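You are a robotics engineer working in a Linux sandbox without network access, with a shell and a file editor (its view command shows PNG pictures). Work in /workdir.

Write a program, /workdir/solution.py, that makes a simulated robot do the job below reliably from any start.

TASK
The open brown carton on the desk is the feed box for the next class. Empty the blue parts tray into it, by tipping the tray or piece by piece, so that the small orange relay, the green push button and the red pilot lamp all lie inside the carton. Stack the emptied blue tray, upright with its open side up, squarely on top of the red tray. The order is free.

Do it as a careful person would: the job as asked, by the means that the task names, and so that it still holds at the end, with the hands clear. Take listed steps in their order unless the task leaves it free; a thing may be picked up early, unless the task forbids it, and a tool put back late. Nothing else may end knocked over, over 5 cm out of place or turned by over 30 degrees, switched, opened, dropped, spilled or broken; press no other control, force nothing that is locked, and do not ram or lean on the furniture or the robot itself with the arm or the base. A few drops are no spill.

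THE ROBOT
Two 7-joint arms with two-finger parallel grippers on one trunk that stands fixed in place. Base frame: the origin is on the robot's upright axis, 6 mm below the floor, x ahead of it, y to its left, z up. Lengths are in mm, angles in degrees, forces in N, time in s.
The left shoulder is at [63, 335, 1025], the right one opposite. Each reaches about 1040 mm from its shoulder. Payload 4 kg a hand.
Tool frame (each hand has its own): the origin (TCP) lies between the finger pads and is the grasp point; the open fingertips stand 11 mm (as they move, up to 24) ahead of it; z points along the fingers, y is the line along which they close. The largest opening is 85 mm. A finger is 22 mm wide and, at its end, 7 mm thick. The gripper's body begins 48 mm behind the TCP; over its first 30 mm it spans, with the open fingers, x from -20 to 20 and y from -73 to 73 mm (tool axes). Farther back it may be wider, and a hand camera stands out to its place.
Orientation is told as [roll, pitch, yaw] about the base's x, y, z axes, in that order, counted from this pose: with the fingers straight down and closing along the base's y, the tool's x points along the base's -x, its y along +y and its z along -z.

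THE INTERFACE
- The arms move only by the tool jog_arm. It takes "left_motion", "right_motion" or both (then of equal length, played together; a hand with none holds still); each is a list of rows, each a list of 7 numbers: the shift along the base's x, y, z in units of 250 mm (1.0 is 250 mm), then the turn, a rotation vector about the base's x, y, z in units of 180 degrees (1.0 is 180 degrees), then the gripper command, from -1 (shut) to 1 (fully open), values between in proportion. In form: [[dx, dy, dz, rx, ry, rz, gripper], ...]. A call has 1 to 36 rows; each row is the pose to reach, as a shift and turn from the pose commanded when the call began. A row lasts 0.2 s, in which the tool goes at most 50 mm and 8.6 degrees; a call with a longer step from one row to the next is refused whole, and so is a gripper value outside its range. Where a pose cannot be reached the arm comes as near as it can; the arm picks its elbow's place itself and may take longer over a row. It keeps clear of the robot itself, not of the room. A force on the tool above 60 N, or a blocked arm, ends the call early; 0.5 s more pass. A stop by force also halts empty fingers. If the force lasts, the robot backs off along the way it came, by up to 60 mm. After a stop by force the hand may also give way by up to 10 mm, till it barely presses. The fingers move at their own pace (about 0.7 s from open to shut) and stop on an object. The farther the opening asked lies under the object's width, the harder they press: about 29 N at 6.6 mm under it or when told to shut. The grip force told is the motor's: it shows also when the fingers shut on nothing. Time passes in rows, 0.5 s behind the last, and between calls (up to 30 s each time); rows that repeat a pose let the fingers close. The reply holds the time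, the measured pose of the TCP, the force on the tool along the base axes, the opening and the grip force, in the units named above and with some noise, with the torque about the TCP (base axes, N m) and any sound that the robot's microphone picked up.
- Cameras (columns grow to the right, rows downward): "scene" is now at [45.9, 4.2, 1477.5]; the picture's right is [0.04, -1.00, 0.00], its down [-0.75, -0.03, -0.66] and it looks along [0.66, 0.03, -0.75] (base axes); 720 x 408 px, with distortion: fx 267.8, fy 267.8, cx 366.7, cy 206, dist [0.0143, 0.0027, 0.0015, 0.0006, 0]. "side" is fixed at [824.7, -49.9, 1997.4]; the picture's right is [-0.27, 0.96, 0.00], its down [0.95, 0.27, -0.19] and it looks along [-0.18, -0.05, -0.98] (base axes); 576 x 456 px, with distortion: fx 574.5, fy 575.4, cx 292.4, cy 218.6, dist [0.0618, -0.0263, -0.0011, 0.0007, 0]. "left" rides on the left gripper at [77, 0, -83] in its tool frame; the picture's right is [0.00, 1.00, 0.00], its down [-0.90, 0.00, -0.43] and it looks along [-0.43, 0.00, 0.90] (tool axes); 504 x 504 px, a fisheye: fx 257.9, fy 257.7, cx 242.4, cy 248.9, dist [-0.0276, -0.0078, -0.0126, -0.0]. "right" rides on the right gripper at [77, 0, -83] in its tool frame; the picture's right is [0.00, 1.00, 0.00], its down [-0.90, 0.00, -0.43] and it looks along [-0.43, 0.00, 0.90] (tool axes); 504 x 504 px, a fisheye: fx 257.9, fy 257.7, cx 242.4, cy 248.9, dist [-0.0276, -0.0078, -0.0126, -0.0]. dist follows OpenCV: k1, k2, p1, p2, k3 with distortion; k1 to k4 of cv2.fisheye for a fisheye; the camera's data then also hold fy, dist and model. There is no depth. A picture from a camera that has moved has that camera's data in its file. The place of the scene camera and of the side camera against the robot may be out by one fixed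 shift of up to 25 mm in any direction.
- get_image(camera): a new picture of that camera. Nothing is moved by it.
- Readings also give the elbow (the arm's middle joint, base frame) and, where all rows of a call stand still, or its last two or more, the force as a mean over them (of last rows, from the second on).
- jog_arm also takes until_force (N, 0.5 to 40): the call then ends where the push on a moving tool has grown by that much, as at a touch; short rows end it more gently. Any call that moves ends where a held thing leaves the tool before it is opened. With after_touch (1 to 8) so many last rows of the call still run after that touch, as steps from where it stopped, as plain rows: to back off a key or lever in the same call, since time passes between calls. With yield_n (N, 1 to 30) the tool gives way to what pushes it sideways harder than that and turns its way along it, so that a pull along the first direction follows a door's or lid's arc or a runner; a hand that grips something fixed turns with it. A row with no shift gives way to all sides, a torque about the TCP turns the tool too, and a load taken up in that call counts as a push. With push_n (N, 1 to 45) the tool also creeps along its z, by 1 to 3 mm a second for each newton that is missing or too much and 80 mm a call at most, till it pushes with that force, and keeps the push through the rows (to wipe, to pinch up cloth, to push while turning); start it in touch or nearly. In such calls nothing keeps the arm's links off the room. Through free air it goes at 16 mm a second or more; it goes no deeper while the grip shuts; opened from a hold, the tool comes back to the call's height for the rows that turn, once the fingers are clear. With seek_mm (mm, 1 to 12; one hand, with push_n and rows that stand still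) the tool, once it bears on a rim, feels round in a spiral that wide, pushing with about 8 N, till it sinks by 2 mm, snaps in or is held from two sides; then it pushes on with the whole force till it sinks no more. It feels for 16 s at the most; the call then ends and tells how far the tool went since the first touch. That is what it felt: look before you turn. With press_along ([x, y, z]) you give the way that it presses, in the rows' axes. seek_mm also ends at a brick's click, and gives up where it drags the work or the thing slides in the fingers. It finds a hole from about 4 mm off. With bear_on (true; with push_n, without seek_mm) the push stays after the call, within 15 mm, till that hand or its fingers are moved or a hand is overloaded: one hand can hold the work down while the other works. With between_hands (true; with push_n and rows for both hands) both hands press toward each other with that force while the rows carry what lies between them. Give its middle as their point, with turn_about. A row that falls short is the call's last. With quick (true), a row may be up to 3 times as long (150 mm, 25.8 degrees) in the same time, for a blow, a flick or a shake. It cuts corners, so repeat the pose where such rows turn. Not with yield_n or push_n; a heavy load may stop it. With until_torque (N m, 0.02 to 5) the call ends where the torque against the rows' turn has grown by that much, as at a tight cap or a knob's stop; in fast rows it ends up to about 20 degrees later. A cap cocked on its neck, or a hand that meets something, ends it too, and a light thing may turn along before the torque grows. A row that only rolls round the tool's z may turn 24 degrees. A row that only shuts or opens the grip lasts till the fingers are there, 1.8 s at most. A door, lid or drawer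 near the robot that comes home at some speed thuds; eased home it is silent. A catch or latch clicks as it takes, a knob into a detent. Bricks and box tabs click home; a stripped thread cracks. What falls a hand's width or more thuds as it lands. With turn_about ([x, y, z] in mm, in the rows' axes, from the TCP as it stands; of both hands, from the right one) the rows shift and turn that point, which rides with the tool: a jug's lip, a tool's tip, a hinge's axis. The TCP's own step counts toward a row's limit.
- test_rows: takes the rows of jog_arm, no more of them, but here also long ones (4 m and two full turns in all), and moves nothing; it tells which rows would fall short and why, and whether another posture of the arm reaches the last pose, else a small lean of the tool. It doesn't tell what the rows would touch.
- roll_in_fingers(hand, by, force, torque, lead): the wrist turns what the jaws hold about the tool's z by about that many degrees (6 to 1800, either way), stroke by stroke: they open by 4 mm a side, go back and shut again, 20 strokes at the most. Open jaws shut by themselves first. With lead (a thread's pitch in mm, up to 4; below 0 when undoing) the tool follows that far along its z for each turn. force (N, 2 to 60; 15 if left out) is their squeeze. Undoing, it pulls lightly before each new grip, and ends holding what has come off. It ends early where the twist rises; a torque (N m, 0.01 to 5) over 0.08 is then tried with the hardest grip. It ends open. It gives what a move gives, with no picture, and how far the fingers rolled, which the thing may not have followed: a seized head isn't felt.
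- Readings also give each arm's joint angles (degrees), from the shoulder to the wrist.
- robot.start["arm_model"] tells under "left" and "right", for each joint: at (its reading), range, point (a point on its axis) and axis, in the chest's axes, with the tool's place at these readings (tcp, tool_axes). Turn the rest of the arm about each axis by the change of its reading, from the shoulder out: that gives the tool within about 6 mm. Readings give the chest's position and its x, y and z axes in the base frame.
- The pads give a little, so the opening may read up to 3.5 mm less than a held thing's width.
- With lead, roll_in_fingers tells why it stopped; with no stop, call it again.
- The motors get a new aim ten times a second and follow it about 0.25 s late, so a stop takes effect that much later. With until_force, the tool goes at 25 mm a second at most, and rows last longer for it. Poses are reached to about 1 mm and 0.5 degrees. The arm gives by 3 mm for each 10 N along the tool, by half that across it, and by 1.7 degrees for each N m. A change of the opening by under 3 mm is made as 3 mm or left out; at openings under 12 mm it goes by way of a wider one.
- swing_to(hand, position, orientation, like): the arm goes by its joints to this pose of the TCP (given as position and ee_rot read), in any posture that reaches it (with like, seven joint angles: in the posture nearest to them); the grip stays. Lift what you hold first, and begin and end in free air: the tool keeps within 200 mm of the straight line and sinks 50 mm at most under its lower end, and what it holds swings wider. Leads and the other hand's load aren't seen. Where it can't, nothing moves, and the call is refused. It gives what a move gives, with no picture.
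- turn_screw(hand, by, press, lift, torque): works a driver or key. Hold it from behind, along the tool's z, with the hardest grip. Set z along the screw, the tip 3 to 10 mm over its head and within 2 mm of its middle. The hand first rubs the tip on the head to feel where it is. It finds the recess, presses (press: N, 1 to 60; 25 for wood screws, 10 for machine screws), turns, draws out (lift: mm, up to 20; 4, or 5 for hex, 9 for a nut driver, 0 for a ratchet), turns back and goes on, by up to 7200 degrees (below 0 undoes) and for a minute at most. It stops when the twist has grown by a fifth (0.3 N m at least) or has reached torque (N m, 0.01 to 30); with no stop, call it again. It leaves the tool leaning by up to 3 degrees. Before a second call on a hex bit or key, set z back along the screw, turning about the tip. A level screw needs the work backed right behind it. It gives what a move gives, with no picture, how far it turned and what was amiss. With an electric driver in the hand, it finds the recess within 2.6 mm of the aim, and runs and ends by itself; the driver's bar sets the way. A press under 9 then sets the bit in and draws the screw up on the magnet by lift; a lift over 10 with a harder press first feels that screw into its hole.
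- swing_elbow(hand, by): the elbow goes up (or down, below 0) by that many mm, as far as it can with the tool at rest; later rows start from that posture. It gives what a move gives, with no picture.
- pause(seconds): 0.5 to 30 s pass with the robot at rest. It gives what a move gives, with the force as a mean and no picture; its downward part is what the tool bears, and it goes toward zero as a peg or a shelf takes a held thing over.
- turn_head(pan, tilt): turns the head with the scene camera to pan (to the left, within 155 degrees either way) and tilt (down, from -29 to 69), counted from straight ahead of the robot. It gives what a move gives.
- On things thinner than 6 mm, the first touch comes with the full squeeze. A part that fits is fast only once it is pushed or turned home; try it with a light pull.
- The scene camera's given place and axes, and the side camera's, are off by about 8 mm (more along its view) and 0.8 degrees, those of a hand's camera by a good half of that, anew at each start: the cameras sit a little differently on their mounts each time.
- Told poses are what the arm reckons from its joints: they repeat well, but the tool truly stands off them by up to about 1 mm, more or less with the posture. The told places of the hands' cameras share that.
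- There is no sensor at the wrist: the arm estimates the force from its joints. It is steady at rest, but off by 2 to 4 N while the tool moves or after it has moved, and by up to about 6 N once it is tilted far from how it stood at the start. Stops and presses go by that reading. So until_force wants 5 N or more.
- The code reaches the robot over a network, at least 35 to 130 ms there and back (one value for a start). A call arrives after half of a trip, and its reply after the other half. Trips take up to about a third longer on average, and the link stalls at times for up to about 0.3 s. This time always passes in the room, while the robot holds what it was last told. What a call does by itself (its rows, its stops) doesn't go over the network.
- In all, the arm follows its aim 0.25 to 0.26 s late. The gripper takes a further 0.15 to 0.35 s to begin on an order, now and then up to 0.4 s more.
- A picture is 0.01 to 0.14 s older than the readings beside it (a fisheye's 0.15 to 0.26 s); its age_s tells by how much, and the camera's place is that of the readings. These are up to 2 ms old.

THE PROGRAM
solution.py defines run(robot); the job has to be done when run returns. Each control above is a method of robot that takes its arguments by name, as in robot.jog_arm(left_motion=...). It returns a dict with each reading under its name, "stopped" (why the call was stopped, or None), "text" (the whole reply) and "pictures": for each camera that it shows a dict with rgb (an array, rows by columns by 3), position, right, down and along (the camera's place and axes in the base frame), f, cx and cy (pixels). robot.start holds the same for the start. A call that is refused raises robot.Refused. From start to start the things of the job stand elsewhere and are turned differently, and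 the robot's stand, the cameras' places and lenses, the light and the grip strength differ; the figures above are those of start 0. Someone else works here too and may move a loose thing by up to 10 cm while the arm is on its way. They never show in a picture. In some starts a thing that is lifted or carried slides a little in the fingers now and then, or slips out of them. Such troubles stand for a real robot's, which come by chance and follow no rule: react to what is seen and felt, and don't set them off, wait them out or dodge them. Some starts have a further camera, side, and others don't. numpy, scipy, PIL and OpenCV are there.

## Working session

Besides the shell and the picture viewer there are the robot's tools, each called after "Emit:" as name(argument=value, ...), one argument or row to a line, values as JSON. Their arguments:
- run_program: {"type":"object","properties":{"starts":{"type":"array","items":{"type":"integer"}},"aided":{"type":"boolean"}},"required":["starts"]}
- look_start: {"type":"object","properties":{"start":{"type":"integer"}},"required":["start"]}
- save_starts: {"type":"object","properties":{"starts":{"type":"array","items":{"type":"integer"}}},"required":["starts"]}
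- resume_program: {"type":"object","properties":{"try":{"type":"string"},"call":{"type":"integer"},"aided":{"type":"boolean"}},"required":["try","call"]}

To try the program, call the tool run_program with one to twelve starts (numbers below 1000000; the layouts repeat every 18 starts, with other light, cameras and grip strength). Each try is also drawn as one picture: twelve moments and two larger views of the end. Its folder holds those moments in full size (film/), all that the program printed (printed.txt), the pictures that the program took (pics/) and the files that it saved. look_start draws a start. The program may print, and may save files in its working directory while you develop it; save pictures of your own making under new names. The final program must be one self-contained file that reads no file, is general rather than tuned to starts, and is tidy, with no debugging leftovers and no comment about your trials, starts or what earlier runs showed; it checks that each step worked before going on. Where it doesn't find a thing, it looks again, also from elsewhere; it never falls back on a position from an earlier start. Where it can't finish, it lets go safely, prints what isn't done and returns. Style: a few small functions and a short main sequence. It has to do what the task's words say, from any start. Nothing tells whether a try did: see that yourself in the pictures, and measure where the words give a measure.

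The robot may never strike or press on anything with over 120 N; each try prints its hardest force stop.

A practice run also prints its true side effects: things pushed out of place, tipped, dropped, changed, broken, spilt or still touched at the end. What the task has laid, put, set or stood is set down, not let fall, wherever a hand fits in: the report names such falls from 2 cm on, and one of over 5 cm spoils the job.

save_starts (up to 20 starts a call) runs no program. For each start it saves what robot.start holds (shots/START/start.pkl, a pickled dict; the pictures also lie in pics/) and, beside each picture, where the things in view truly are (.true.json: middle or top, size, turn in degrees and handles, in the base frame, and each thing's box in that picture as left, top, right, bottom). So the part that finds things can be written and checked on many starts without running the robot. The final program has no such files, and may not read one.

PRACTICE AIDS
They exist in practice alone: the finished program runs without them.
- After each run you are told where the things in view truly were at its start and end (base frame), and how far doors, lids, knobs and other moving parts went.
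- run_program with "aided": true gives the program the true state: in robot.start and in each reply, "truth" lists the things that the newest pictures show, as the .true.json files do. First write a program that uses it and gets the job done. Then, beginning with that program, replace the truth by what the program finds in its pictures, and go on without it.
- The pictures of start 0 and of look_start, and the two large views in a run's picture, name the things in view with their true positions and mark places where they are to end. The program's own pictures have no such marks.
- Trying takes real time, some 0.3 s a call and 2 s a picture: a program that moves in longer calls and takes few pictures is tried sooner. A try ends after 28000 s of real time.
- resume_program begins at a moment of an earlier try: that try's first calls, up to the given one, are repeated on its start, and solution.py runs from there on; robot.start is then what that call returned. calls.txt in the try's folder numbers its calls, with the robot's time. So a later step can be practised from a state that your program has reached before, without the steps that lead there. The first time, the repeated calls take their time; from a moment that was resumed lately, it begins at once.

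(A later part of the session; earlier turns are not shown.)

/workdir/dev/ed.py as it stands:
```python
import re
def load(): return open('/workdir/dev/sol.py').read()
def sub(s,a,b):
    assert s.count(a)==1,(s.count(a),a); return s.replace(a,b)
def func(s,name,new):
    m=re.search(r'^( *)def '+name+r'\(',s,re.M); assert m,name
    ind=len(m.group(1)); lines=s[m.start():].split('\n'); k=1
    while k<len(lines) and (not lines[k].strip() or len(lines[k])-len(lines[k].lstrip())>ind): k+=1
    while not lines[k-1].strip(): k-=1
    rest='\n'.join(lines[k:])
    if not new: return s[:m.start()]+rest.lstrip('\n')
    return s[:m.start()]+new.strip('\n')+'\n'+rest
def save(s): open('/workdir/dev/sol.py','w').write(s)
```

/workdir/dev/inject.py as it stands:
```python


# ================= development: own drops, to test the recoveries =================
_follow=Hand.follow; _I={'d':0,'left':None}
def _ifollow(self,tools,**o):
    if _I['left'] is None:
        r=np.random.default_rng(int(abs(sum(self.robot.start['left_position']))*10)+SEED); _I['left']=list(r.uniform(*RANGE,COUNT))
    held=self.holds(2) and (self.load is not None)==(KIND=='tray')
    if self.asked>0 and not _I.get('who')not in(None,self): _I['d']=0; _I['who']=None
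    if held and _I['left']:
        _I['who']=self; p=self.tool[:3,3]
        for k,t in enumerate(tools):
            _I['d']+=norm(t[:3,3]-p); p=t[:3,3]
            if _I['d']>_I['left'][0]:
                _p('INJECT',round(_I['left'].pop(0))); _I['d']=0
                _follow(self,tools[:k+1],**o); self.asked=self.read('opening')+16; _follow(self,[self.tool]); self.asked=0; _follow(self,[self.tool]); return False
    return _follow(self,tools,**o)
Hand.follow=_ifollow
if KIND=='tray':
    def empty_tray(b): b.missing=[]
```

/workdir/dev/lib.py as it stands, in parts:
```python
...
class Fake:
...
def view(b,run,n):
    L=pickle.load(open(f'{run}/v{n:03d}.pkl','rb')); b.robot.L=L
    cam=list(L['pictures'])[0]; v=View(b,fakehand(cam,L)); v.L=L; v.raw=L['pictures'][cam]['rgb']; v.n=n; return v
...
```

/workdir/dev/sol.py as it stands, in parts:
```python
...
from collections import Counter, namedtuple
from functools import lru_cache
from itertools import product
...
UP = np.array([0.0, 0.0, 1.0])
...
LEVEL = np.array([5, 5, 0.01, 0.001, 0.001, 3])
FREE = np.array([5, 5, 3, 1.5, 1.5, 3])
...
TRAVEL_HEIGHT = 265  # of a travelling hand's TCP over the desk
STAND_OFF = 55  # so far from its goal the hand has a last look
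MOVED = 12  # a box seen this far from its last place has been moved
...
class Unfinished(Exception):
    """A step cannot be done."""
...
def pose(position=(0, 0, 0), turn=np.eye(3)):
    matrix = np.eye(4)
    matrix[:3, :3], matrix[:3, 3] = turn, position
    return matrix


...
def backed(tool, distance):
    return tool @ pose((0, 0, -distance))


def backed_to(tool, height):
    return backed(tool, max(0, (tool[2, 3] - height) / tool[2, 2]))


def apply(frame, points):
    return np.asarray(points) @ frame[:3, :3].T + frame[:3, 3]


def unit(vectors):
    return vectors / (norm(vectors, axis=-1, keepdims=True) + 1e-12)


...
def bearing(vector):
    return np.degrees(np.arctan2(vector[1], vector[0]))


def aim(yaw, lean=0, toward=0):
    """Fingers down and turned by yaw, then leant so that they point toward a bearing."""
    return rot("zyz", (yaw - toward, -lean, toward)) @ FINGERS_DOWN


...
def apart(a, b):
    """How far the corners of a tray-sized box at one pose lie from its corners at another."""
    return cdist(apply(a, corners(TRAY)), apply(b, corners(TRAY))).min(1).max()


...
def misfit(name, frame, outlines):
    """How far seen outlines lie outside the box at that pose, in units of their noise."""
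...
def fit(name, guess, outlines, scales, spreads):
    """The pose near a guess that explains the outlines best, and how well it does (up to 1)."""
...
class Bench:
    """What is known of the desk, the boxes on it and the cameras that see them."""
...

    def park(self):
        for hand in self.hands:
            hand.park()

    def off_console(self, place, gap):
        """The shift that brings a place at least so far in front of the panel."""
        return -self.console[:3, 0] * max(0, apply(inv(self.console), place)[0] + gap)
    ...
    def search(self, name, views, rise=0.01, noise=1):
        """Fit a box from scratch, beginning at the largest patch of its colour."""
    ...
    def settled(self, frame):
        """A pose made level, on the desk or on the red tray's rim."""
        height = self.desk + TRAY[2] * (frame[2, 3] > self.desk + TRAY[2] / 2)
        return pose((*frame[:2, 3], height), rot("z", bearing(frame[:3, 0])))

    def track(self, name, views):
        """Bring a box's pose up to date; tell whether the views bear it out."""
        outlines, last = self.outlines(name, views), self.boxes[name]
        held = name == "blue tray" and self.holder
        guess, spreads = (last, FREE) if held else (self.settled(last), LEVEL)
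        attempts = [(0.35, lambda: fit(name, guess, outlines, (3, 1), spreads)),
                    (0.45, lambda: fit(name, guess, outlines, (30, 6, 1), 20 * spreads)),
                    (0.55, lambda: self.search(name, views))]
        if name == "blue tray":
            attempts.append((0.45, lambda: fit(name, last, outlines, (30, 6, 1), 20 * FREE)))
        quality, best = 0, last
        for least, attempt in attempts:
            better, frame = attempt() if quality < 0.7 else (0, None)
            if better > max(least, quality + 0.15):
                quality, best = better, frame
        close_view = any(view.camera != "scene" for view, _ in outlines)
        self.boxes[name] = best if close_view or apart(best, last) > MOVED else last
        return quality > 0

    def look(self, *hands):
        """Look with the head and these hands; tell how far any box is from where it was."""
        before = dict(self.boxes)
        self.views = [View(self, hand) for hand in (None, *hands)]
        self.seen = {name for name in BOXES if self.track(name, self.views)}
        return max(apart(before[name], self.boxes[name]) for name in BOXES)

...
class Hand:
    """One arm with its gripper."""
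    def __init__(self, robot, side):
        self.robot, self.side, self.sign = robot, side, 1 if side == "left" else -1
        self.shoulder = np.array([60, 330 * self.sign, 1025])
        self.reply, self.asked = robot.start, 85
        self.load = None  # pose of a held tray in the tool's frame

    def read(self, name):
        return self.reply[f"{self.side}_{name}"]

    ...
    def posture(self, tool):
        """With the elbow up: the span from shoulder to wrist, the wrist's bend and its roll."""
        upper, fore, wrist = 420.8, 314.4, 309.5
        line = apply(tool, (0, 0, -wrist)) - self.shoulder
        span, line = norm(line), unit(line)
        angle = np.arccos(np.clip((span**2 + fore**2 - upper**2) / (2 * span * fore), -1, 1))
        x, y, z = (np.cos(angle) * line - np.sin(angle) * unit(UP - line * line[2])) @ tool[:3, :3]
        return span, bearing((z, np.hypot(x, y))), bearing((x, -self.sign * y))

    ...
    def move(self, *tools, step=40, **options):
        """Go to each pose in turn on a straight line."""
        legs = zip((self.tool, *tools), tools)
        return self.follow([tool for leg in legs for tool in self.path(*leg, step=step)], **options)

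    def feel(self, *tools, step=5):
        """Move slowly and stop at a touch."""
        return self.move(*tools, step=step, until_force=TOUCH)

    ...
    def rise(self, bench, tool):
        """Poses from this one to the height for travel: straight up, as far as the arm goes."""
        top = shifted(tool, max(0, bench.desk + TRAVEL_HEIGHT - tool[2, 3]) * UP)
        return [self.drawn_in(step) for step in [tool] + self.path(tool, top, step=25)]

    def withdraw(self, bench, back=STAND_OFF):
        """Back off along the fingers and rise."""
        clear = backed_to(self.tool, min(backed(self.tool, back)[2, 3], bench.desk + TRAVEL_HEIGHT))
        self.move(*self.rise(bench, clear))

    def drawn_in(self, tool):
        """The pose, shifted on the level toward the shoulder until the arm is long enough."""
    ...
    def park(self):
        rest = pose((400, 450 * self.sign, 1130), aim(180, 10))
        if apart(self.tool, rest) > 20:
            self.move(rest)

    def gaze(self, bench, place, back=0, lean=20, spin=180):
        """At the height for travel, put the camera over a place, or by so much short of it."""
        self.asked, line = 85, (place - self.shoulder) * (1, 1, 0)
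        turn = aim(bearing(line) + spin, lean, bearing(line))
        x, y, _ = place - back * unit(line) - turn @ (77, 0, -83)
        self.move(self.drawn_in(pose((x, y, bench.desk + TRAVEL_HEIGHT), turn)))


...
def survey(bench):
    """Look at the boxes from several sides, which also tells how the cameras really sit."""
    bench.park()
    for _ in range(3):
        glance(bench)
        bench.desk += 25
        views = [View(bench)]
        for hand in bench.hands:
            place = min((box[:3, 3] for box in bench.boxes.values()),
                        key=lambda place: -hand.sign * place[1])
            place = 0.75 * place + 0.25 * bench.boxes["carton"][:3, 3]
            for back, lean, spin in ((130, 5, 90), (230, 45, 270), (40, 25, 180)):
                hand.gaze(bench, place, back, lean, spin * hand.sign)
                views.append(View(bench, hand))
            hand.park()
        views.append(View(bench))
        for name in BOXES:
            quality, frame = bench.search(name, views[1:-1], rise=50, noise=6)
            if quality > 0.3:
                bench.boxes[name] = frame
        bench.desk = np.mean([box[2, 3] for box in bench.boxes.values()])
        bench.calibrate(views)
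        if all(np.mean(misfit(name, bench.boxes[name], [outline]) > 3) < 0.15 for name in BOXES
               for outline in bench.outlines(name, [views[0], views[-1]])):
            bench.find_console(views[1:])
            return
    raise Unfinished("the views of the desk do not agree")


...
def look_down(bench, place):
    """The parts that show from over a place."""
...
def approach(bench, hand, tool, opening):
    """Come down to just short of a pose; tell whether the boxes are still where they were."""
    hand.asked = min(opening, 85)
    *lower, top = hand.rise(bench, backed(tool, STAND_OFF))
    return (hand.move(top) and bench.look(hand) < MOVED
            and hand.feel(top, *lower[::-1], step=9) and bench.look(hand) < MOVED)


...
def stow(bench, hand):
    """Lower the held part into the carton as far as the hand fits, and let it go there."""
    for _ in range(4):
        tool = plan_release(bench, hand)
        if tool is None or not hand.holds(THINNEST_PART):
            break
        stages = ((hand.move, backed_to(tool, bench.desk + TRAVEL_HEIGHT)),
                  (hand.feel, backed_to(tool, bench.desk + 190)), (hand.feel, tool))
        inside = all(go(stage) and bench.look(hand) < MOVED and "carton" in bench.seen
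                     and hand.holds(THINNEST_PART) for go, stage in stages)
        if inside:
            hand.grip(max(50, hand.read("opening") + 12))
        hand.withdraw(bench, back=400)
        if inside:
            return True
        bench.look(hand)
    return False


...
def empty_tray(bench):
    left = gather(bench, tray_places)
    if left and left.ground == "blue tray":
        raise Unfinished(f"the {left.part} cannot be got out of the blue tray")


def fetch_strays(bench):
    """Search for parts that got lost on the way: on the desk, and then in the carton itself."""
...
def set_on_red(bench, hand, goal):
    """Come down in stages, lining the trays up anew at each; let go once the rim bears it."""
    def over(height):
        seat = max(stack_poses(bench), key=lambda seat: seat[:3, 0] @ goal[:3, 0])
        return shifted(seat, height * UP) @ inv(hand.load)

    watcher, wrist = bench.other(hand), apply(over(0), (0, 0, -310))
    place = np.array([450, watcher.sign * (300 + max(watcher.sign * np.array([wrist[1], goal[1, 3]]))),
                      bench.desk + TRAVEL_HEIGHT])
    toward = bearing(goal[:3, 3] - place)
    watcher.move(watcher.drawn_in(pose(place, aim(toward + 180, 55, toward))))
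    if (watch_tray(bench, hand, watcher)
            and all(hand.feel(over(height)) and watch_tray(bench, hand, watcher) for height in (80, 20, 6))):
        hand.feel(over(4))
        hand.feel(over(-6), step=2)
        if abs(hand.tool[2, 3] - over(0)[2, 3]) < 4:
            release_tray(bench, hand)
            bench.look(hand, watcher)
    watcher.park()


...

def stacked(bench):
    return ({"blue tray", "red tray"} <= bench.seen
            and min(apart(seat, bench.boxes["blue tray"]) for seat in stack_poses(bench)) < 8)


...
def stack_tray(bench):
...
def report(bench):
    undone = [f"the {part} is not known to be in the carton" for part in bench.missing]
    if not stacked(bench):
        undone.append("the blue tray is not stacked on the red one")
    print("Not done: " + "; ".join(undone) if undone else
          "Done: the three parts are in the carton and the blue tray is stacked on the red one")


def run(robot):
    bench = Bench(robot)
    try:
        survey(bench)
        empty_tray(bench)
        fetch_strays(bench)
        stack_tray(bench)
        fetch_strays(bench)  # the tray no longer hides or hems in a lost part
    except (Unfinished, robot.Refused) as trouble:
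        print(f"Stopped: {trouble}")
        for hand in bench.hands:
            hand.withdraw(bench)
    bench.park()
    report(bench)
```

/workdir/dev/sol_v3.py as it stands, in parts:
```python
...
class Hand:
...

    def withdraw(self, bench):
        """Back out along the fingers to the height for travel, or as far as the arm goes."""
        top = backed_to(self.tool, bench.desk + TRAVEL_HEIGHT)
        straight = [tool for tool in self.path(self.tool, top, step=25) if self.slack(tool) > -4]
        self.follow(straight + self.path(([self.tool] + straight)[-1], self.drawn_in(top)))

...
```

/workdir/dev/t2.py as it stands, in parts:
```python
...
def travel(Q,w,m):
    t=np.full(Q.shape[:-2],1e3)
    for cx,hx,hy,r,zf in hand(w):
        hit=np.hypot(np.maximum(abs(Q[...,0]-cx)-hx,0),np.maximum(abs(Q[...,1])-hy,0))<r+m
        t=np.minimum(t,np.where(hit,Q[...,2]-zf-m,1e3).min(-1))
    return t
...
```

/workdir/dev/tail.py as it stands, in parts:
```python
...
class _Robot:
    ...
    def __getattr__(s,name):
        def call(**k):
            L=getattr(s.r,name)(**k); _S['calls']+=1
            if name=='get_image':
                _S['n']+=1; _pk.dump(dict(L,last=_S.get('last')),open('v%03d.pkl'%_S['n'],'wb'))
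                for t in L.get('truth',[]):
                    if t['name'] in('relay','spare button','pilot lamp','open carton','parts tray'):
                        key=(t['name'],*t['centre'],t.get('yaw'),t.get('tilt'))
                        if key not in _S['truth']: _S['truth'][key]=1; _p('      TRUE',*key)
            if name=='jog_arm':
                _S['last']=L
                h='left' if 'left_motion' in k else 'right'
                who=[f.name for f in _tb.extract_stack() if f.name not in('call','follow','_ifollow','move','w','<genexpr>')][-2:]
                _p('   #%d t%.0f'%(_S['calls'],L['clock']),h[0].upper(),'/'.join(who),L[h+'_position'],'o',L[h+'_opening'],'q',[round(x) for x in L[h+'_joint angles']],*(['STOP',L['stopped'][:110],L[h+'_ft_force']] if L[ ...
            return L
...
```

```bash
cd /workdir/dev; cat > e6.py <<'EOF'
from ed import *
s=load()
s=func(s,'track','''
    def track(self, name, views):
        """Bring a box's pose up to date; tell whether the views bear it out."""
        outlines, last = self.outlines(name, views), self.boxes[name]
        if not outlines:
            return False
        held = name == "blue tray" and self.holder
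        guess, spreads = (last, FREE) if held else (self.settled(last), LEVEL)
        # What hides a box only shrinks its outline, but a box that has moved sticks out of it.
        proof = 0.5 if np.mean(misfit(name, guess, outlines) > 4) > 0.1 else 0.85
        attempts = [(0.35, lambda: fit(name, guess, outlines, (3, 1), spreads)),
                    (proof, lambda: fit(name, guess, outlines, (30, 6, 1), 20 * spreads)),
                    (proof, lambda: self.search(name, views))]
        if name == "blue tray":
            attempts.append((proof, lambda: fit(name, last, outlines, (30, 6, 1), 20 * FREE)))
        quality, best = 0, last
        for least, attempt in attempts:
            better, frame = attempt() if quality < 0.7 else (0, None)
            if better > max(least, quality + 0.15):
                quality, best = better, frame
        close_view = any(view.camera != "scene" for view, _ in outlines)
        self.boxes[name] = best if close_view or apart(best, last) > MOVED else last
        return quality > 0
''')
s=func(s,'withdraw','''
    def withdraw(self, bench):
        """Back off along the fingers and rise."""
        self.move(*self.rise(bench, backed(self.tool, STAND_OFF)))
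''')
s=sub(s,'hand.withdraw(bench, back=400)','hand.move(backed_to(hand.tool, bench.desk + TRAVEL_HEIGHT))')
s=sub(s,'''    def park(self):
        rest = pose((400, 450 * self.sign, 1130), aim(180, 10))
        if apart(self.tool, rest) > 20:
            self.move(rest)
''','''    def park(self):
        if apart(self.tool, self.rest) > 20:
            self.move(self.rest)
        if norm((self.tool - self.rest)[:3, 3]) > 80:
            raise Unfinished(f"the {self.side} arm does not get out of the way")
''')
s=sub(s,'''        self.reply, self.asked = robot.start, 85
''','''        self.rest = pose((400, 450 * self.sign, 1130), aim(180, 10))
        self.reply, self.asked = robot.start, 85
''')
s=sub(s,'''        bench.park()
        bench.look()
        if stacked(bench):''','''        sight_trays(bench)
        if stacked(bench):''')
s=sub(s,'''def stacked(bench):''','''def sight_trays(bench):
    """Look for both trays with the head and, failing that, from over each box."""
    places = [box[:3, 3] for box in bench.boxes.values()]
    bench.park()
    bench.look()
    while unseen := {"blue tray", "red tray"} - bench.seen:
        if not places:
            raise Unfinished("cannot find the " + " or the ".join(unseen))
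        look_down(bench, places.pop())
    bench.park()


def stacked(bench):''')
s=func(s,'run','''
def run(robot):
    bench = Bench(robot)
    try:
        survey(bench)
        empty_tray(bench)
        fetch_strays(bench)
        stack_tray(bench)
        fetch_strays(bench)  # the tray no longer hides or hems in a lost part
        bench.park()
    except (Unfinished, robot.Refused) as trouble:
        print(f"Stopped: {trouble}")
        for hand in bench.hands:
            hand.withdraw(bench)
            hand.feel(hand.rest)
    report(bench)
''')
save(s)
EOF
python e6.py; cat sol.py tail.py > ../solution.py; cd ../runs; for r in 013_start17 013_start2 013_start15 013_start3; do echo $r; grep -E 'TRUE open carton|^stow|^plan_release' $r/log.txt | cut -c1-90 | head -14; done
```

```text
013_start17
      TRUE open carton 701.0 -86.0 906.0 105.0 0
plan_release left -> (670.2 -85.7 920.3|-23.3 6.0 28.5) 7s
plan_release right -> (673.0 -30.0 932.4|0.0 8.0 -165.2) 5s
plan_release left -> (670.2 -85.7 920.3|-23.3 6.0 28.5) 0s
stow left -> True 1s
plan_release left -> (670.6 -85.7 920.3|-23.3 6.0 28.6) 0s
plan_release right -> (673.4 -30.0 932.4|0.0 8.0 -165.2) 0s
plan_release left -> (670.2 -86.8 920.3|-23.3 6.0 29.1) 0s
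stow left -> True 1s
      TRUE open carton 700.0 -86.0 906.0 105.0 0
plan_release left -> (681.6 -82.6 920.3|-24.0 0.0 14.6) 0s
plan_release right -> (673.0 -30.0 932.4|-0.0 8.0 -165.4) 0s
plan_release left -> (670.2 -85.6 920.3|-23.3 6.0 28.3) 0s
stow left -> True 1s
013_start2
      TRUE open carton 695.0 40.0 912.0 -110.0 0
plan_release left -> (740.2 55.5 917.1|-0.0 16.0 160.9) 8s
plan_release right -> (726.1 34.1 917.7|-11.5 11.2 159.8) 2s
plan_release left -> (740.7 53.9 917.1|0.0 16.0 160.2) 0s
stow left -> True 2s
      TRUE open carton 696.0 40.0 912.0 -110.0 0
plan_release left -> (740.6 55.1 917.1|-0.0 16.0 160.7) 0s
plan_release right -> (726.4 33.8 917.7|-11.5 11.2 159.6) 0s
plan_release left -> (740.9 54.5 917.1|0.0 16.0 160.3) 0s
stow left -> True 1s
plan_release left -> (740.7 54.8 917.1|0.0 16.0 160.3) 0s
plan_release right -> (726.3 33.6 917.7|-11.5 11.2 159.1) 0s
plan_release left -> (741.8 55.6 917.1|0.0 16.0 160.4) 0s
stow left -> True 1s
013_start15
      TRUE open carton 661.0 -138.0 909.0 -3.0 0
plan_release left -> (699.0 -113.9 932.0|31.1 7.9 -91.3) 7s
plan_release right -> (632.9 -110.9 909.2|-0.0 8.0 -93.5) 5s
plan_release left -> (699.0 -113.9 932.0|31.1 7.9 -91.3) 0s
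stow left -> True 1s
plan_release left -> (699.0 -113.9 932.0|31.1 7.9 -91.4) 0s
plan_release right -> (632.9 -110.8 909.2|-0.0 8.0 -93.6) 0s
plan_release left -> (699.2 -113.4 932.0|31.1 7.9 -91.2) 0s
stow left -> True 1s
      TRUE open carton 663.0 -138.0 909.0 -4.0 0
plan_release left -> (701.4 -114.0 932.0|31.1 7.9 -91.6) 0s
plan_release right -> (635.3 -110.6 909.2|-0.0 8.0 -93.8) 0s
plan_release left -> (701.5 -113.6 932.0|31.1 7.9 -91.5) 0s
stow left -> True 1s
013_start3
      TRUE open carton 761.0 -250.0 913.0 -24.0 0
plan_release left -> (780.8 -225.0 951.9|47.0 11.1 -109.8) 1s
plan_release right -> (750.6 -204.6 917.3|-0.0 16.0 -114.6) 7s
plan_release left -> (781.3 -224.1 951.9|47.0 11.1 -109.5) 0s
stow left -> True 4s
plan_release left -> (780.3 -224.6 951.9|47.0 11.1 -109.6) 0s
plan_release right -> (750.0 -204.3 917.3|-0.0 16.0 -114.4) 0s
plan_release left -> (779.7 -224.6 951.9|47.0 11.1 -109.9) 0s
stow left -> True 3s
      TRUE open carton 763.0 -251.0 913.0 -24.0 0
plan_release left -> (777.8 -237.7 964.6|48.0 -0.0 -114.6) 0s
plan_release right -> (782.1 -225.2 917.8|11.5 11.2 -113.4) 0s
plan_release left -> (776.4 -237.5 964.6|48.0 -0.0 -114.2) 0s
stow left -> True 2s
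```

Emit:
run_program(
  starts=[2,11,16,17],
  aided=true,
)

```text
start 2: the program ran to its end; ended at 317 s after 166 calls; force stops 0; side effects: none; picture: runs/014_start2/film.png
truly, at the start (base frame, mm): relay middle [656.0, 266.0, 829.0], turned 5.0 degrees; open carton middle [695.0, 40.0, 912.0], turned -110.0 degrees; spare button middle [648.0, 354.0, 839.0], turned 5.0 degrees; pilot lamp middle [642.0, 424.0, 842.0], turned 5.0 degrees; parts tray middle [648.0, 354.0, 849.0], turned 95.0 degrees; parts tray middle [714.0, -318.0, 849.0], turned -22.0 degrees
truly, at the end (base frame, mm): relay middle [750.0, 53.0, 829.0], turned -99.0 degrees; open carton middle [696.0, 39.0, 912.0], turned -110.0 degrees; spare button middle [681.0, 113.0, 833.0], turned 67.0 degrees; pilot lamp middle [717.0, 10.0, 832.0], turned 179.0 degrees; parts tray middle [716.0, -320.0, 919.0], turned -22.0 degrees; parts tray middle [714.0, -318.0, 849.0], turned -22.0 degrees; second clamp meter jaw trigger middle [598.0, 606.0, 831.0], turned to -0.0 degrees (shut 0.0, open 28.0); clamp meter second range knob middle [647.0, 635.0, 859.0], turned to 0.0 degrees (shut 0.0, open 150.0); clamp meter middle [645.0, 635.0, 831.0], turned 95.0 degrees
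truly, parts that move: second clamp meter jaw trigger turns from 0 (shut) to 28 (open) degrees: -0 at the start, -0 to -0 on the way, -0 at the end; clamp meter second range knob turns from 0 (shut) to 150 (open) degrees: 0 at the start, 0 to 0 on the way, 0 at the end; second power console voltage knob turns from 0 (shut) to 228 (open) degrees: -0 at the start, -0 to -0 on the way, -0 at the end; second logic module first input switch turns from -7 (shut) to 7 (open) degrees: -7 at the start, -7 to -7 on the way, -7 at the end; second logic module second input switch turns from -7 (shut) to 7 (open) degrees: -7 at the start, -7 to -7 on the way, -7 at the end; second logic module gate knob turns from 0 (shut) to 100 (open) degrees: -0 at the start, -0 to -0 on the way, -0 at the end; second power console start button slides from 0 (shut) to 3 (open) mm: -0 at the start, -0 to -0 on the way, -0 at the end; second signal generator power switch turns from -7 (shut) to 7 (open) degrees: -7 at the start, -7 to -7 on the way, -7 at the end
Done: the three parts are in the carton and the blue tray is stacked on the red one

start 11: the program ran to its end; ended at 316 s after 167 calls; force stops 0; side effects: none; picture: runs/014_start11/film.png
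truly, at the start (base frame, mm): relay middle [671.0, 212.0, 828.0], turned 6.0 degrees; open carton middle [692.0, 23.0, 912.0], turned 3.0 degrees; spare button middle [662.0, 300.0, 839.0], turned 6.0 degrees; pilot lamp middle [655.0, 370.0, 841.0], turned 6.0 degrees; parts tray middle [662.0, 300.0, 849.0], turned 96.0 degrees; parts tray middle [746.0, -298.0, 849.0], turned 34.0 degrees
truly, at the end (base frame, mm): relay middle [693.0, 50.0, 828.0], turned -171.0 degrees; open carton middle [693.0, 23.0, 912.0], turned 3.0 degrees; spare button middle [777.0, 49.0, 881.0], turned -176.0 degrees; pilot lamp middle [751.0, 53.0, 841.0], turned -142.0 degrees; parts tray middle [747.0, -297.0, 919.0], turned 34.0 degrees; parts tray middle [746.0, -298.0, 849.0], turned 34.0 degrees; second clamp meter jaw trigger middle [609.0, 552.0, 831.0], turned to -0.0 degrees (shut 0.0, open 28.0); clamp meter second range knob middle [657.0, 581.0, 858.0], turned to 0.0 degrees (shut 0.0, open 150.0); clamp meter middle [655.0, 581.0, 831.0], turned 96.0 degrees
truly, parts that move: second clamp meter jaw trigger turns from 0 (shut) to 28 (open) degrees: -0 at the start, -0 to -0 on the way, -0 at the end; clamp meter second range knob turns from 0 (shut) to 150 (open) degrees: 0 at the start, 0 to 0 on the way, 0 at the end; second power console voltage knob turns from 0 (shut) to 228 (open) degrees: -0 at the start, -0 to -0 on the way, -0 at the end; second logic module second input switch turns from -7 (shut) to 7 (open) degrees: -7 at the start, -7 to -7 on the way, -7 at the end; second logic module first input switch turns from -7 (shut) to 7 (open) degrees: -7 at the start, -7 to -7 on the way, -7 at the end; second logic module gate knob turns from 0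 (shut) to 100 (open) degrees: -0 at the start, -0 to -0 on the way, -0 at the end; second desk left drawer slides from 0 (shut) to 320 (open) mm: 0 at the start, 0 to 0 on the way, 0 at the end; second power console start button slides from 0 (shut) to 3 (open) mm: -0 at the start, -0 to -0 on the way, -0 at the end
Done: the three parts are in the carton and the blue tray is stacked on the red one

start 16: the program ran to its end; ended at 323 s after 166 calls; force stops 0; side effects: none; picture: runs/014_start16/film.png
truly, at the start (base frame, mm): relay middle [766.0, 176.0, 825.0], turned -5.0 degrees; open carton middle [721.0, -85.0, 908.0], turned -21.0 degrees; spare button middle [773.0, 263.0, 835.0], turned -5.0 degrees; pilot lamp middle [778.0, 333.0, 838.0], turned -5.0 degrees; parts tray middle [773.0, 263.0, 845.0], turned 85.0 degrees; parts tray middle [703.0, -365.0, 845.0], turned 73.0 degrees
truly, at the end (base frame, mm): relay middle [782.0, -74.0, 825.0], turned 176.0 degrees; open carton middle [723.0, -85.0, 908.0], turned -21.0 degrees; spare button middle [733.0, -66.0, 832.0], turned 101.0 degrees; pilot lamp middle [821.0, -56.0, 827.0], turned 59.0 degrees; parts tray middle [702.0, -362.0, 915.0], turned 74.0 degrees; parts tray middle [703.0, -365.0, 845.0], turned 73.0 degrees
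truly, parts that move: second power console voltage knob turns from 0 (shut) to 228 (open) degrees: -0 at the start, -0 to -0 on the way, -0 at the end; second clamp meter jaw trigger turns from 0 (shut) to 28 (open) degrees: -0 at the start, -0 to -0 on the way, -0 at the end; second logic module second input switch turns from -7 (shut) to 7 (open) degrees: -7 at the start, -7 to -7 on the way, -7 at the end; second logic module first input switch turns from -7 (shut) to 7 (open) degrees: -7 at the start, -7 to -7 on the way, -7 at the end; second logic module gate knob turns from 0 (shut) to 100 (open) degrees: -0 at the start, -0 to -0 on the way, -0 at the end; clamp meter second range knob turns from 0 (shut) to 150 (open) degrees: 0 at the start, 0 to 0 on the way, 0 at the end; second power console start button slides from 0 (shut) to 3 (open) mm: -0 at the start, -0 to -0 on the way, -0 at the end; second signal generator power switch turns from -7 (shut) to 7 (open) degrees: -7 at the start, -7 to -7 on the way, -7 at the end
Done: the three parts are in the carton and the blue tray is stacked on the red one

start 17: the program ran to its end; ended at 351 s after 171 calls; force stops 0; side effects: none; picture: runs/014_start17/film.png
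truly, at the start (base frame, mm): relay middle [765.0, 229.0, 823.0], turned 0.0 degrees; open carton middle [701.0, -86.0, 906.0], turned 105.0 degrees; spare button middle [764.0, 317.0, 834.0], turned 0.0 degrees; pilot lamp middle [763.0, 387.0, 836.0], turned 0.0 degrees; parts tray middle [764.0, 317.0, 844.0], turned 90.0 degrees; parts tray middle [791.0, -341.0, 844.0], turned 168.0 degrees
truly, at the end (base frame, mm): relay middle [683.0, -106.0, 826.0], turned 27.0 degrees; open carton middle [701.0, -85.0, 906.0], turned 105.0 degrees; spare button middle [622.0, -19.0, 831.0], turned -163.0 degrees; pilot lamp middle [742.0, -45.0, 826.0], turned -84.0 degrees; parts tray middle [790.0, -338.0, 914.0], turned -12.0 degrees; parts tray middle [791.0, -341.0, 844.0], turned 168.0 degrees
truly, parts that move: second power console voltage knob turns from 0 (shut) to 228 (open) degrees: -0 at the start, -0 to -0 on the way, -0 at the end; second clamp meter jaw trigger turns from 0 (shut) to 28 (open) degrees: -0 at the start, -0 to -0 on the way, -0 at the end; second logic module second input switch turns from -7 (shut) to 7 (open) degrees: -7 at the start, -7 to -7 on the way, -7 at the end; second logic module gate knob turns from 0 (shut) to 100 (open) degrees: -0 at the start, -0 to -0 on the way, -0 at the end; second logic module first input switch turns from -7 (shut) to 7 (open) degrees: -7 at the start, -7 to -7 on the way, -7 at the end; clamp meter second range knob turns from 0 (shut) to 150 (open) degrees: 0 at the start, 0 to 0 on the way, 0 at the end; second power console start button slides from 0 (shut) to 3 (open) mm: -0 at the start, -0 to -0 on the way, -0 at the end; second signal generator power switch turns from -7 (shut) to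 7 (open) degrees: -7 at the start, -7 to -7 on the way, -7 at the end
Stopped: the left arm does not get out of the way
Done: the three parts are in the carton and the blue tray is stacked on the red one
```

```bash
cd /workdir/runs; awk '/^plan_grip/{f=1} f' 014_start17/log.txt | grep -vE '^  look|TRUE' | cut -c1-260
```

```text
plan_grip -> [left (1.9 88.0 58.1|0.0 9.0 180.0)] 0s
   #108 t243 L take_tray/approach [677.5, 307.6, 1073.1] o 25.7 q [20, 55, 72, 28, -48, 111, -78]
   #111 t251 L approach/feel [678.0, 308.2, 920.6] o 25.7 q [31, 61, 71, 57, -48, 88, -69]
   #114 t256 L take_tray/feel [676.2, 315.7, 866.1] o 25.7 q [32, 65, 70, 62, -50, 82, -66]
   #117 t258 L take_tray/grip [676.2, 315.7, 866.1] o 4.1 q [32, 65, 70, 62, -50, 82, -66]
take_tray left (1.9 88.0 58.1|0.0 9.0 180.0) -> True 1s
   #118 t261 L stack_tray/carry_tray [675.2, 315.5, 1091.1] o 4.1 q [17, 55, 71, 22, -49, 115, -80]
   #121 t268 L stack_tray/carry_tray [642.4, 87.7, 1088.3] o 4.1 q [43, 46, 60, 43, -40, 96, -7]
plan_grip -> [right (5.4 -88.0 59.3|0.0 27.0 180.0)] 0s
   #124 t272 R take_tray/approach [624.0, -86.6, 1142.2] o 26.4 q [41, 25, 19, 64, 3, 68, -24]
   #127 t275 R approach/feel [624.2, -87.1, 1142.7] o 26.4 q [41, 24, 19, 65, 4, 67, -24]
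   #130 t279 R take_tray/feel [650.0, -88.8, 1092.2] o 26.4 q [38, 28, 18, 68, 2, 61, -23]
   #133 t282 R take_tray/grip [649.8, -88.4, 1092.4] o 4.1 q [38, 28, 18, 68, 2, 61, -23]
take_tray right (5.4 -88.0 59.3|0.0 27.0 180.0) -> True 1s
   #134 t283 L release_tray/grip [642.5, 87.7, 1088.6] o 25.9 q [43, 46, 60, 43, -40, 96, -7]
   #135 t285 L release_tray/withdraw [632.9, 89.1, 1142.2] o 25.9 q [39, 45, 58, 31, -41, 105, -11]
   #136 t289 L carry_tray/park [400.1, 449.6, 1130.2] o 25.9 q [61, -10, 73, 94, 7, 79, 12]
   #137 t291 R stack_tray/carry_tray [649.8, -88.9, 1092.2] o 4.1 q [38, 28, 18, 68, 2, 61, -23]
   #140 t296 R stack_tray/carry_tray [780.0, -427.2, 1089.8] o 4.1 q [-1, 41, 16, 46, -12, 68, 2]
   #141 t305 L carry_tray/set_on_red [435.6, 107.4, 1090.0] o 25.9 q [-106, -63, -42, 118, -84, 117, -175] NOTE left hand out of reach, approached as far as the arm can: row 33 (row 33: joint 6, 7 at its end (1 is at the shoulder); short by 8.0 mm and 5.0 degr
   #142 t306 L carry_tray/set_on_red [434.4, 107.1, 1090.2] o 25.9 q [-107, -64, -41, 118, -85, 118, -175] NOTE left hand out of reach, approached as far as the arm can: row 1 (row 1: joint 6, 7 at its end (1 is at the shoulder); short by 11.0 mm and 7.0 degre
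   #146 t311 R set_on_red/feel [779.1, -424.4, 1019.4] o 4.1 q [1, 41, 18, 58, -13, 56, 2]
   #150 t316 R set_on_red/feel [777.9, -423.2, 960.5] o 4.1 q [1, 44, 16, 64, -13, 48, 3]
   #154 t318 R set_on_red/feel [778.4, -425.3, 946.9] o 4.1 q [1, 44, 16, 66, -13, 45, 4]
   #158 t321 R set_on_red/feel [778.1, -424.6, 943.2] o 4.1 q [1, 44, 16, 67, -14, 44, 4]
   #159 t323 R set_on_red/feel [778.5, -425.4, 937.9] o 4.1 q [0, 44, 15, 68, -14, 43, 4]
   #160 t326 R release_tray/grip [777.8, -425.3, 933.2] o 25.9 q [0, 45, 15, 68, -14, 43, 5]
   #161 t328 R release_tray/withdraw [753.8, -421.1, 1073.2] o 25.9 q [1, 36, 17, 57, -12, 62, 2]
   #165 t330 L set_on_red/park [434.4, 107.2, 1090.3] o 25.9 q [-107, -64, -41, 118, -85, 118, -175] NOTE left hand out of reach, approached as far as the arm can: row 1 (row 1: joint 6, 7 at its end (1 is at the shoulder); short by 16.0 mm and 6.0 degrees)
   #166 t332 L run/withdraw [405.9, 129.8, 1131.7] o 25.9 q [-100, -54, -38, 116, -76, 113, -175]
   #167 t333 L run/feel [406.3, 138.3, 1130.6] o 25.9 q [-104, -56, -36, 116, -76, 117, -175] NOTE left hand out of reach, approached as far as the arm can: row 3 (row 3: joint 6, 7 at its end (1 is at the shoulder); short by 6.0 mm and 4.0 degrees)
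   #168 t334 L run/feel [405.7, 142.8, 1129.6] o 25.9 q [-105, -56, -37, 116, -75, 117, -175] NOTE left hand out of reach, approached as far as the arm can: row 2 (row 2: joint 6, 7 at its end (1 is at the shoulder); short by 6.0 mm and 3.0 degrees)
   #169 t336 R run/withdraw [729.7, -417.1, 1122.5] o 25.9 q [1, 32, 17, 55, -10, 67, 1]
   #170 t344 R run/feel [552.2, -435.2, 1126.7] o 25.9 q [-2, 13, 16, 80, -7, 71, 12]
   #171 t351 R run/feel [400.1, -449.8, 1130.0] o 25.9 q [-6, -1, 17, 93, -4, 79, 23]
stacked -> True 0s
cpu 40.054440009
```

```bash
cd /workdir/runs; grep -E '^   #.* L ' 014_start17/log.txt | head -52 | sed -E 's/ o [0-9.]+//; s/ t[0-9]+ L//' | cut -c1-110; cd ../dev; cat > swiv.py <<'EOF'
from lib import *
for run in sorted(glob.glob('/workdir/runs/'+sys.argv[1])):
    S={'left':[],'right':[]}
    for f in sorted(glob.glob(run+'/v*.pkl')):
        L=pickle.load(open(f,'rb')).get('last')
        if not L: continue
        for side in S:
            r=Fake(); r.start=L; h=Hand(r,side); line=unit(apply(h.tool,(0,0,-309.5))-h.shoulder); e=np.array(h.read('elbow'))-h.shoulder
            up=unit(UP-line*line[2]); S[side].append(h.sign*bearing((e@up,e@np.cross(up,line))))
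    print(run[-12:],*['%s %d..%d'%(k,min(v),max(v)) for k,v in S.items()])
EOF
python swiv.py '01[124]_*'
```

```text
   #1 park/park [399.8, 449.7, 1130.0] q [22, -2, 44, 94, -2, 78, 22]
   #7 survey/gaze [655.3, 312.6, 1101.5] q [12, 38, 27, 43, -18, 96, 106]
   #9 survey/gaze [583.1, 168.3, 1101.5] q [90, 15, 83, 109, -29, 26, -72]
   #11 survey/gaze [691.2, 228.7, 1100.7] q [32, 31, 42, 66, -27, 66, 16]
   #13 survey/park [399.3, 450.0, 1130.2] q [27, -3, 49, 94, -2, 79, 22]
   #22 look_down/gaze [723.1, 318.7, 1073.5] q [20, 39, 45, 56, -33, 75, 17]
   #25 look_down/gaze [720.9, 389.1, 1072.9] q [15, 39, 46, 57, -32, 74, 18]
   #28 pick/approach [714.5, 376.9, 1073.4] q [4, 53, 25, 19, -13, 105, 122]
   #31 approach/feel [759.6, 380.1, 906.9] q [6, 61, 26, 34, -16, 83, 124]
   #34 pick/feel [764.0, 388.3, 853.4] q [6, 63, 26, 39, -16, 75, 124]
   #35 pick/grip [764.1, 388.3, 853.6] q [6, 63, 26, 39, -16, 75, 124]
   #36 pick/withdraw [719.7, 377.8, 1073.0] q [3, 54, 24, 16, -13, 106, 122]
   #37 move_part/stow [653.3, -20.0, 1073.1] q [26, 44, 10, 40, -27, 82, 132]
   #40 stow/feel [661.1, -51.9, 998.0] q [29, 48, 11, 48, -29, 72, 134]
   #43 stow/feel [670.7, -85.1, 919.3] q [30, 54, 10, 48, -29, 64, 134]
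   #46 stow/grip [670.8, -85.0, 919.4] q [30, 54, 10, 48, -29, 64, 134]
   #47 move_part/stow [653.2, -19.8, 1073.6] q [26, 44, 10, 41, -27, 82, 132]
   #48 look_down/gaze [722.6, 319.1, 1072.4] q [21, 39, 47, 57, -34, 75, 18]
   #51 pick/approach [745.3, 319.0, 1073.3] q [6, 55, 43, 16, -38, 104, 6]
   #54 approach/feel [755.6, 318.6, 891.9] q [16, 58, 43, 50, -38, 74, 18]
   #57 pick/feel [763.7, 318.0, 836.8] q [15, 62, 41, 52, -40, 68, 20]
   #58 pick/grip [764.0, 318.0, 838.1] q [15, 62, 41, 52, -40, 68, 19]
   #59 pick/withdraw [744.7, 318.6, 1072.2] q [7, 54, 41, 19, -36, 102, 7]
   #60 move_part/stow [653.7, -20.4, 1073.0] q [28, 44, 18, 42, -33, 83, 134]
   #63 stow/feel [661.2, -52.7, 998.5] q [30, 48, 16, 47, -33, 73, 135]
   #66 stow/feel [671.0, -86.0, 920.0] q [33, 55, 16, 48, -35, 66, 136]
   #69 stow/grip [671.0, -86.0, 920.0] q [33, 55, 16, 48, -35, 66, 136]
   #70 move_part/stow [653.1, -20.2, 1072.9] q [28, 44, 18, 41, -33, 83, 134]
   #71 look_down/gaze [722.9, 316.7, 1072.4] q [23, 40, 52, 57, -38, 75, 20]
   #74 look_down/gaze [723.0, 229.9, 1073.8] q [29, 41, 51, 54, -37, 77, 19]
   #77 pick/approach [719.8, 230.2, 1072.5] q [14, 54, 35, 18, -29, 105, 87]
   #80 approach/feel [759.6, 224.0, 894.2] q [19, 61, 35, 38, -31, 80, 93]
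   #83 pick/feel [765.3, 224.3, 839.3] q [18, 65, 34, 40, -31, 75, 94]
   #84 pick/grip [765.3, 224.3, 839.7] q [18, 65, 34, 40, -31, 75, 94]
   #85 pick/withdraw [720.5, 229.8, 1072.4] q [13, 55, 34, 15, -30, 106, 87]
   #86 move_part/stow [653.5, -18.7, 1073.4] q [29, 44, 20, 42, -34, 83, 134]
   #89 stow/feel [662.6, -51.6, 998.1] q [32, 48, 20, 47, -36, 74, 137]
   #92 stow/feel [670.9, -85.0, 919.3] q [34, 55, 19, 49, -38, 66, 138]
   #95 stow/grip [670.9, -85.0, 919.5] q [34, 55, 19, 49, -38, 66, 138]
   #96 move_part/stow [652.6, -18.7, 1073.6] q [29, 44, 20, 41, -35, 84, 135]
   #97 look_down/gaze [723.7, 316.7, 1072.8] q [24, 41, 55, 57, -40, 77, 21]
   #100 look_down/gaze [722.2, 240.3, 1072.6] q [30, 42, 55, 56, -40, 77, 20]
   #103 look_down/gaze [722.4, 391.5, 1073.1] q [18, 42, 56, 56, -41, 78, 21]
   #106 park/park [400.3, 450.5, 1130.3] q [47, -5, 66, 94, 2, 79, 18]
   #108 take_tray/approach [677.5, 307.6, 1073.1] q [20, 55, 72, 28, -48, 111, -78]
   #111 approach/feel [678.0, 308.2, 920.6] q [31, 61, 71, 57, -48, 88, -69]
   #114 take_tray/feel [676.2, 315.7, 866.1] q [32, 65, 70, 62, -50, 82, -66]
   #117 take_tray/grip [676.2, 315.7, 866.1] q [32, 65, 70, 62, -50, 82, -66]
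   #118 stack_tray/carry_tray [675.2, 315.5, 1091.1] q [17, 55, 71, 22, -49, 115, -80]
   #121 stack_tray/carry_tray [642.4, 87.7, 1088.3] q [43, 46, 60, 43, -40, 96, -7]
   #134 release_tray/grip [642.5, 87.7, 1088.6] q [43, 46, 60, 43, -40, 96, -7]
   #135 release_tray/withdraw [632.9, 89.1, 1142.2] q [39, 45, 58, 31, -41, 105, -11]
/011_start10 left -3..34 right -9..15
s/011_start3 left -33..10 right -20..9
s/011_start4 left -26..23 right -6..36
s/011_start5 left -36..18 right -6..2
s/011_start6 left -36..2 right -6..1
s/011_start7 left -16..7 right -6..2
s/011_start8 left -35..7 right -6..16
s/011_start9 left -11..13 right -7..2
/012_start11 left -23..14 right -7..21
/012_start12 left -23..24 right -11..12
/012_start13 left -35..12 right -9..9
s/012_start3 left -45..12 right -34..4
s/012_start6 left -40..2 right -6..63
s/012_start7 left -14..19 right -7..67
/014_start11 left -24..14 right -17..2
/014_start16 left -34..3 right -4..3
/014_start17 left -104..14 right -15..2
s/014_start2 left -30..2 right -12..2
```

```bash
cd /workdir/dev; cat > e7.py <<'EOF'
from ed import *
s=load()
s=sub(s,'''    def park(self):
        if apart(self.tool, self.rest) > 20:
            self.move(self.rest)
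        if norm((self.tool - self.rest)[:3, 3]) > 80:
            raise Unfinished(f"the {self.side} arm does not get out of the way")
''','''    def travel(self, tool):
        """Move through free air, and bring the elbow back on top if it has wandered sideways."""
        arrived = self.move(tool)
        sideways = unit(np.cross(UP, backed(self.tool, WRIST)[:3, 3] - self.shoulder))
        if abs((self.read("elbow") - self.shoulder) @ sideways) > 40:
            with suppress(self.robot.Refused):
                self.reply = self.robot.swing_elbow(hand=self.side, by=200)
        return arrived

    def park(self):
        if apart(self.tool, self.rest) > 20 and not (self.travel(self.rest) or self.travel(self.rest)):
            raise Unfinished(f"the {self.side} arm does not get out of the way")
''')
s=sub(s,'from functools','from contextlib import suppress\nfrom functools')
s=sub(s,'(400, 450 * self.sign, 1130)','(480, 560 * self.sign, 1130)')
s=sub(s,'self.move(self.drawn_in(pose((x, y, bench','self.travel(self.drawn_in(pose((x, y, bench')
s=sub(s,'return (hand.move(top) and','return (hand.travel(top) and')
s=sub(s,'''        upper, fore, wrist = 420.8, 314.4, 309.5
        line = apply(tool, (0, 0, -wrist)) - self.shoulder
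''','''        upper, fore = 420.8, 314.4
        line = backed(tool, WRIST)[:3, 3] - self.shoulder
''')
s=sub(s,'STAND_OFF = 55 ','WRIST = 309.5  # behind the TCP\nSTAND_OFF = 55 ')
s=sub(s,'apply(over(0), (0, 0, -310))','backed(over(0), WRIST)[:3, 3]')
s=sub(s,'np.array([450, watcher','np.array([500, watcher')
s=sub(s,'watcher.move(watcher.drawn_in(pose(place, aim(toward + 180, 55, toward))))','watcher.travel(watcher.drawn_in(pose(place, aim(toward + 180, 45, toward))))')
save(s)
EOF
python e7.py
python - <<'EOF'
s=open('/workdir/dev/tail.py').read()
s=s.replace("""            if name=='jog_arm':
                _S['last']=L
                h='left' if 'left_motion' in k else 'right'""","""            if name in('jog_arm','swing_elbow'):
                _S['last']=L
                h=k.get('hand') or ('left' if 'left_motion' in k else 'right')""").replace("'/'.join(who),","'/'.join(who) if name=='jog_arm' else 'ELBOW',").replace("'move','w'","'move','travel','w'")
open('/workdir/dev/tail.py','w').write(s)
EOF
(cat sol.py tail.py; echo "KIND,RANGE,COUNT,SEED='part',(240,520),3,0"; cat inject.py) > ../solution.py
```

```text
(no output)
```

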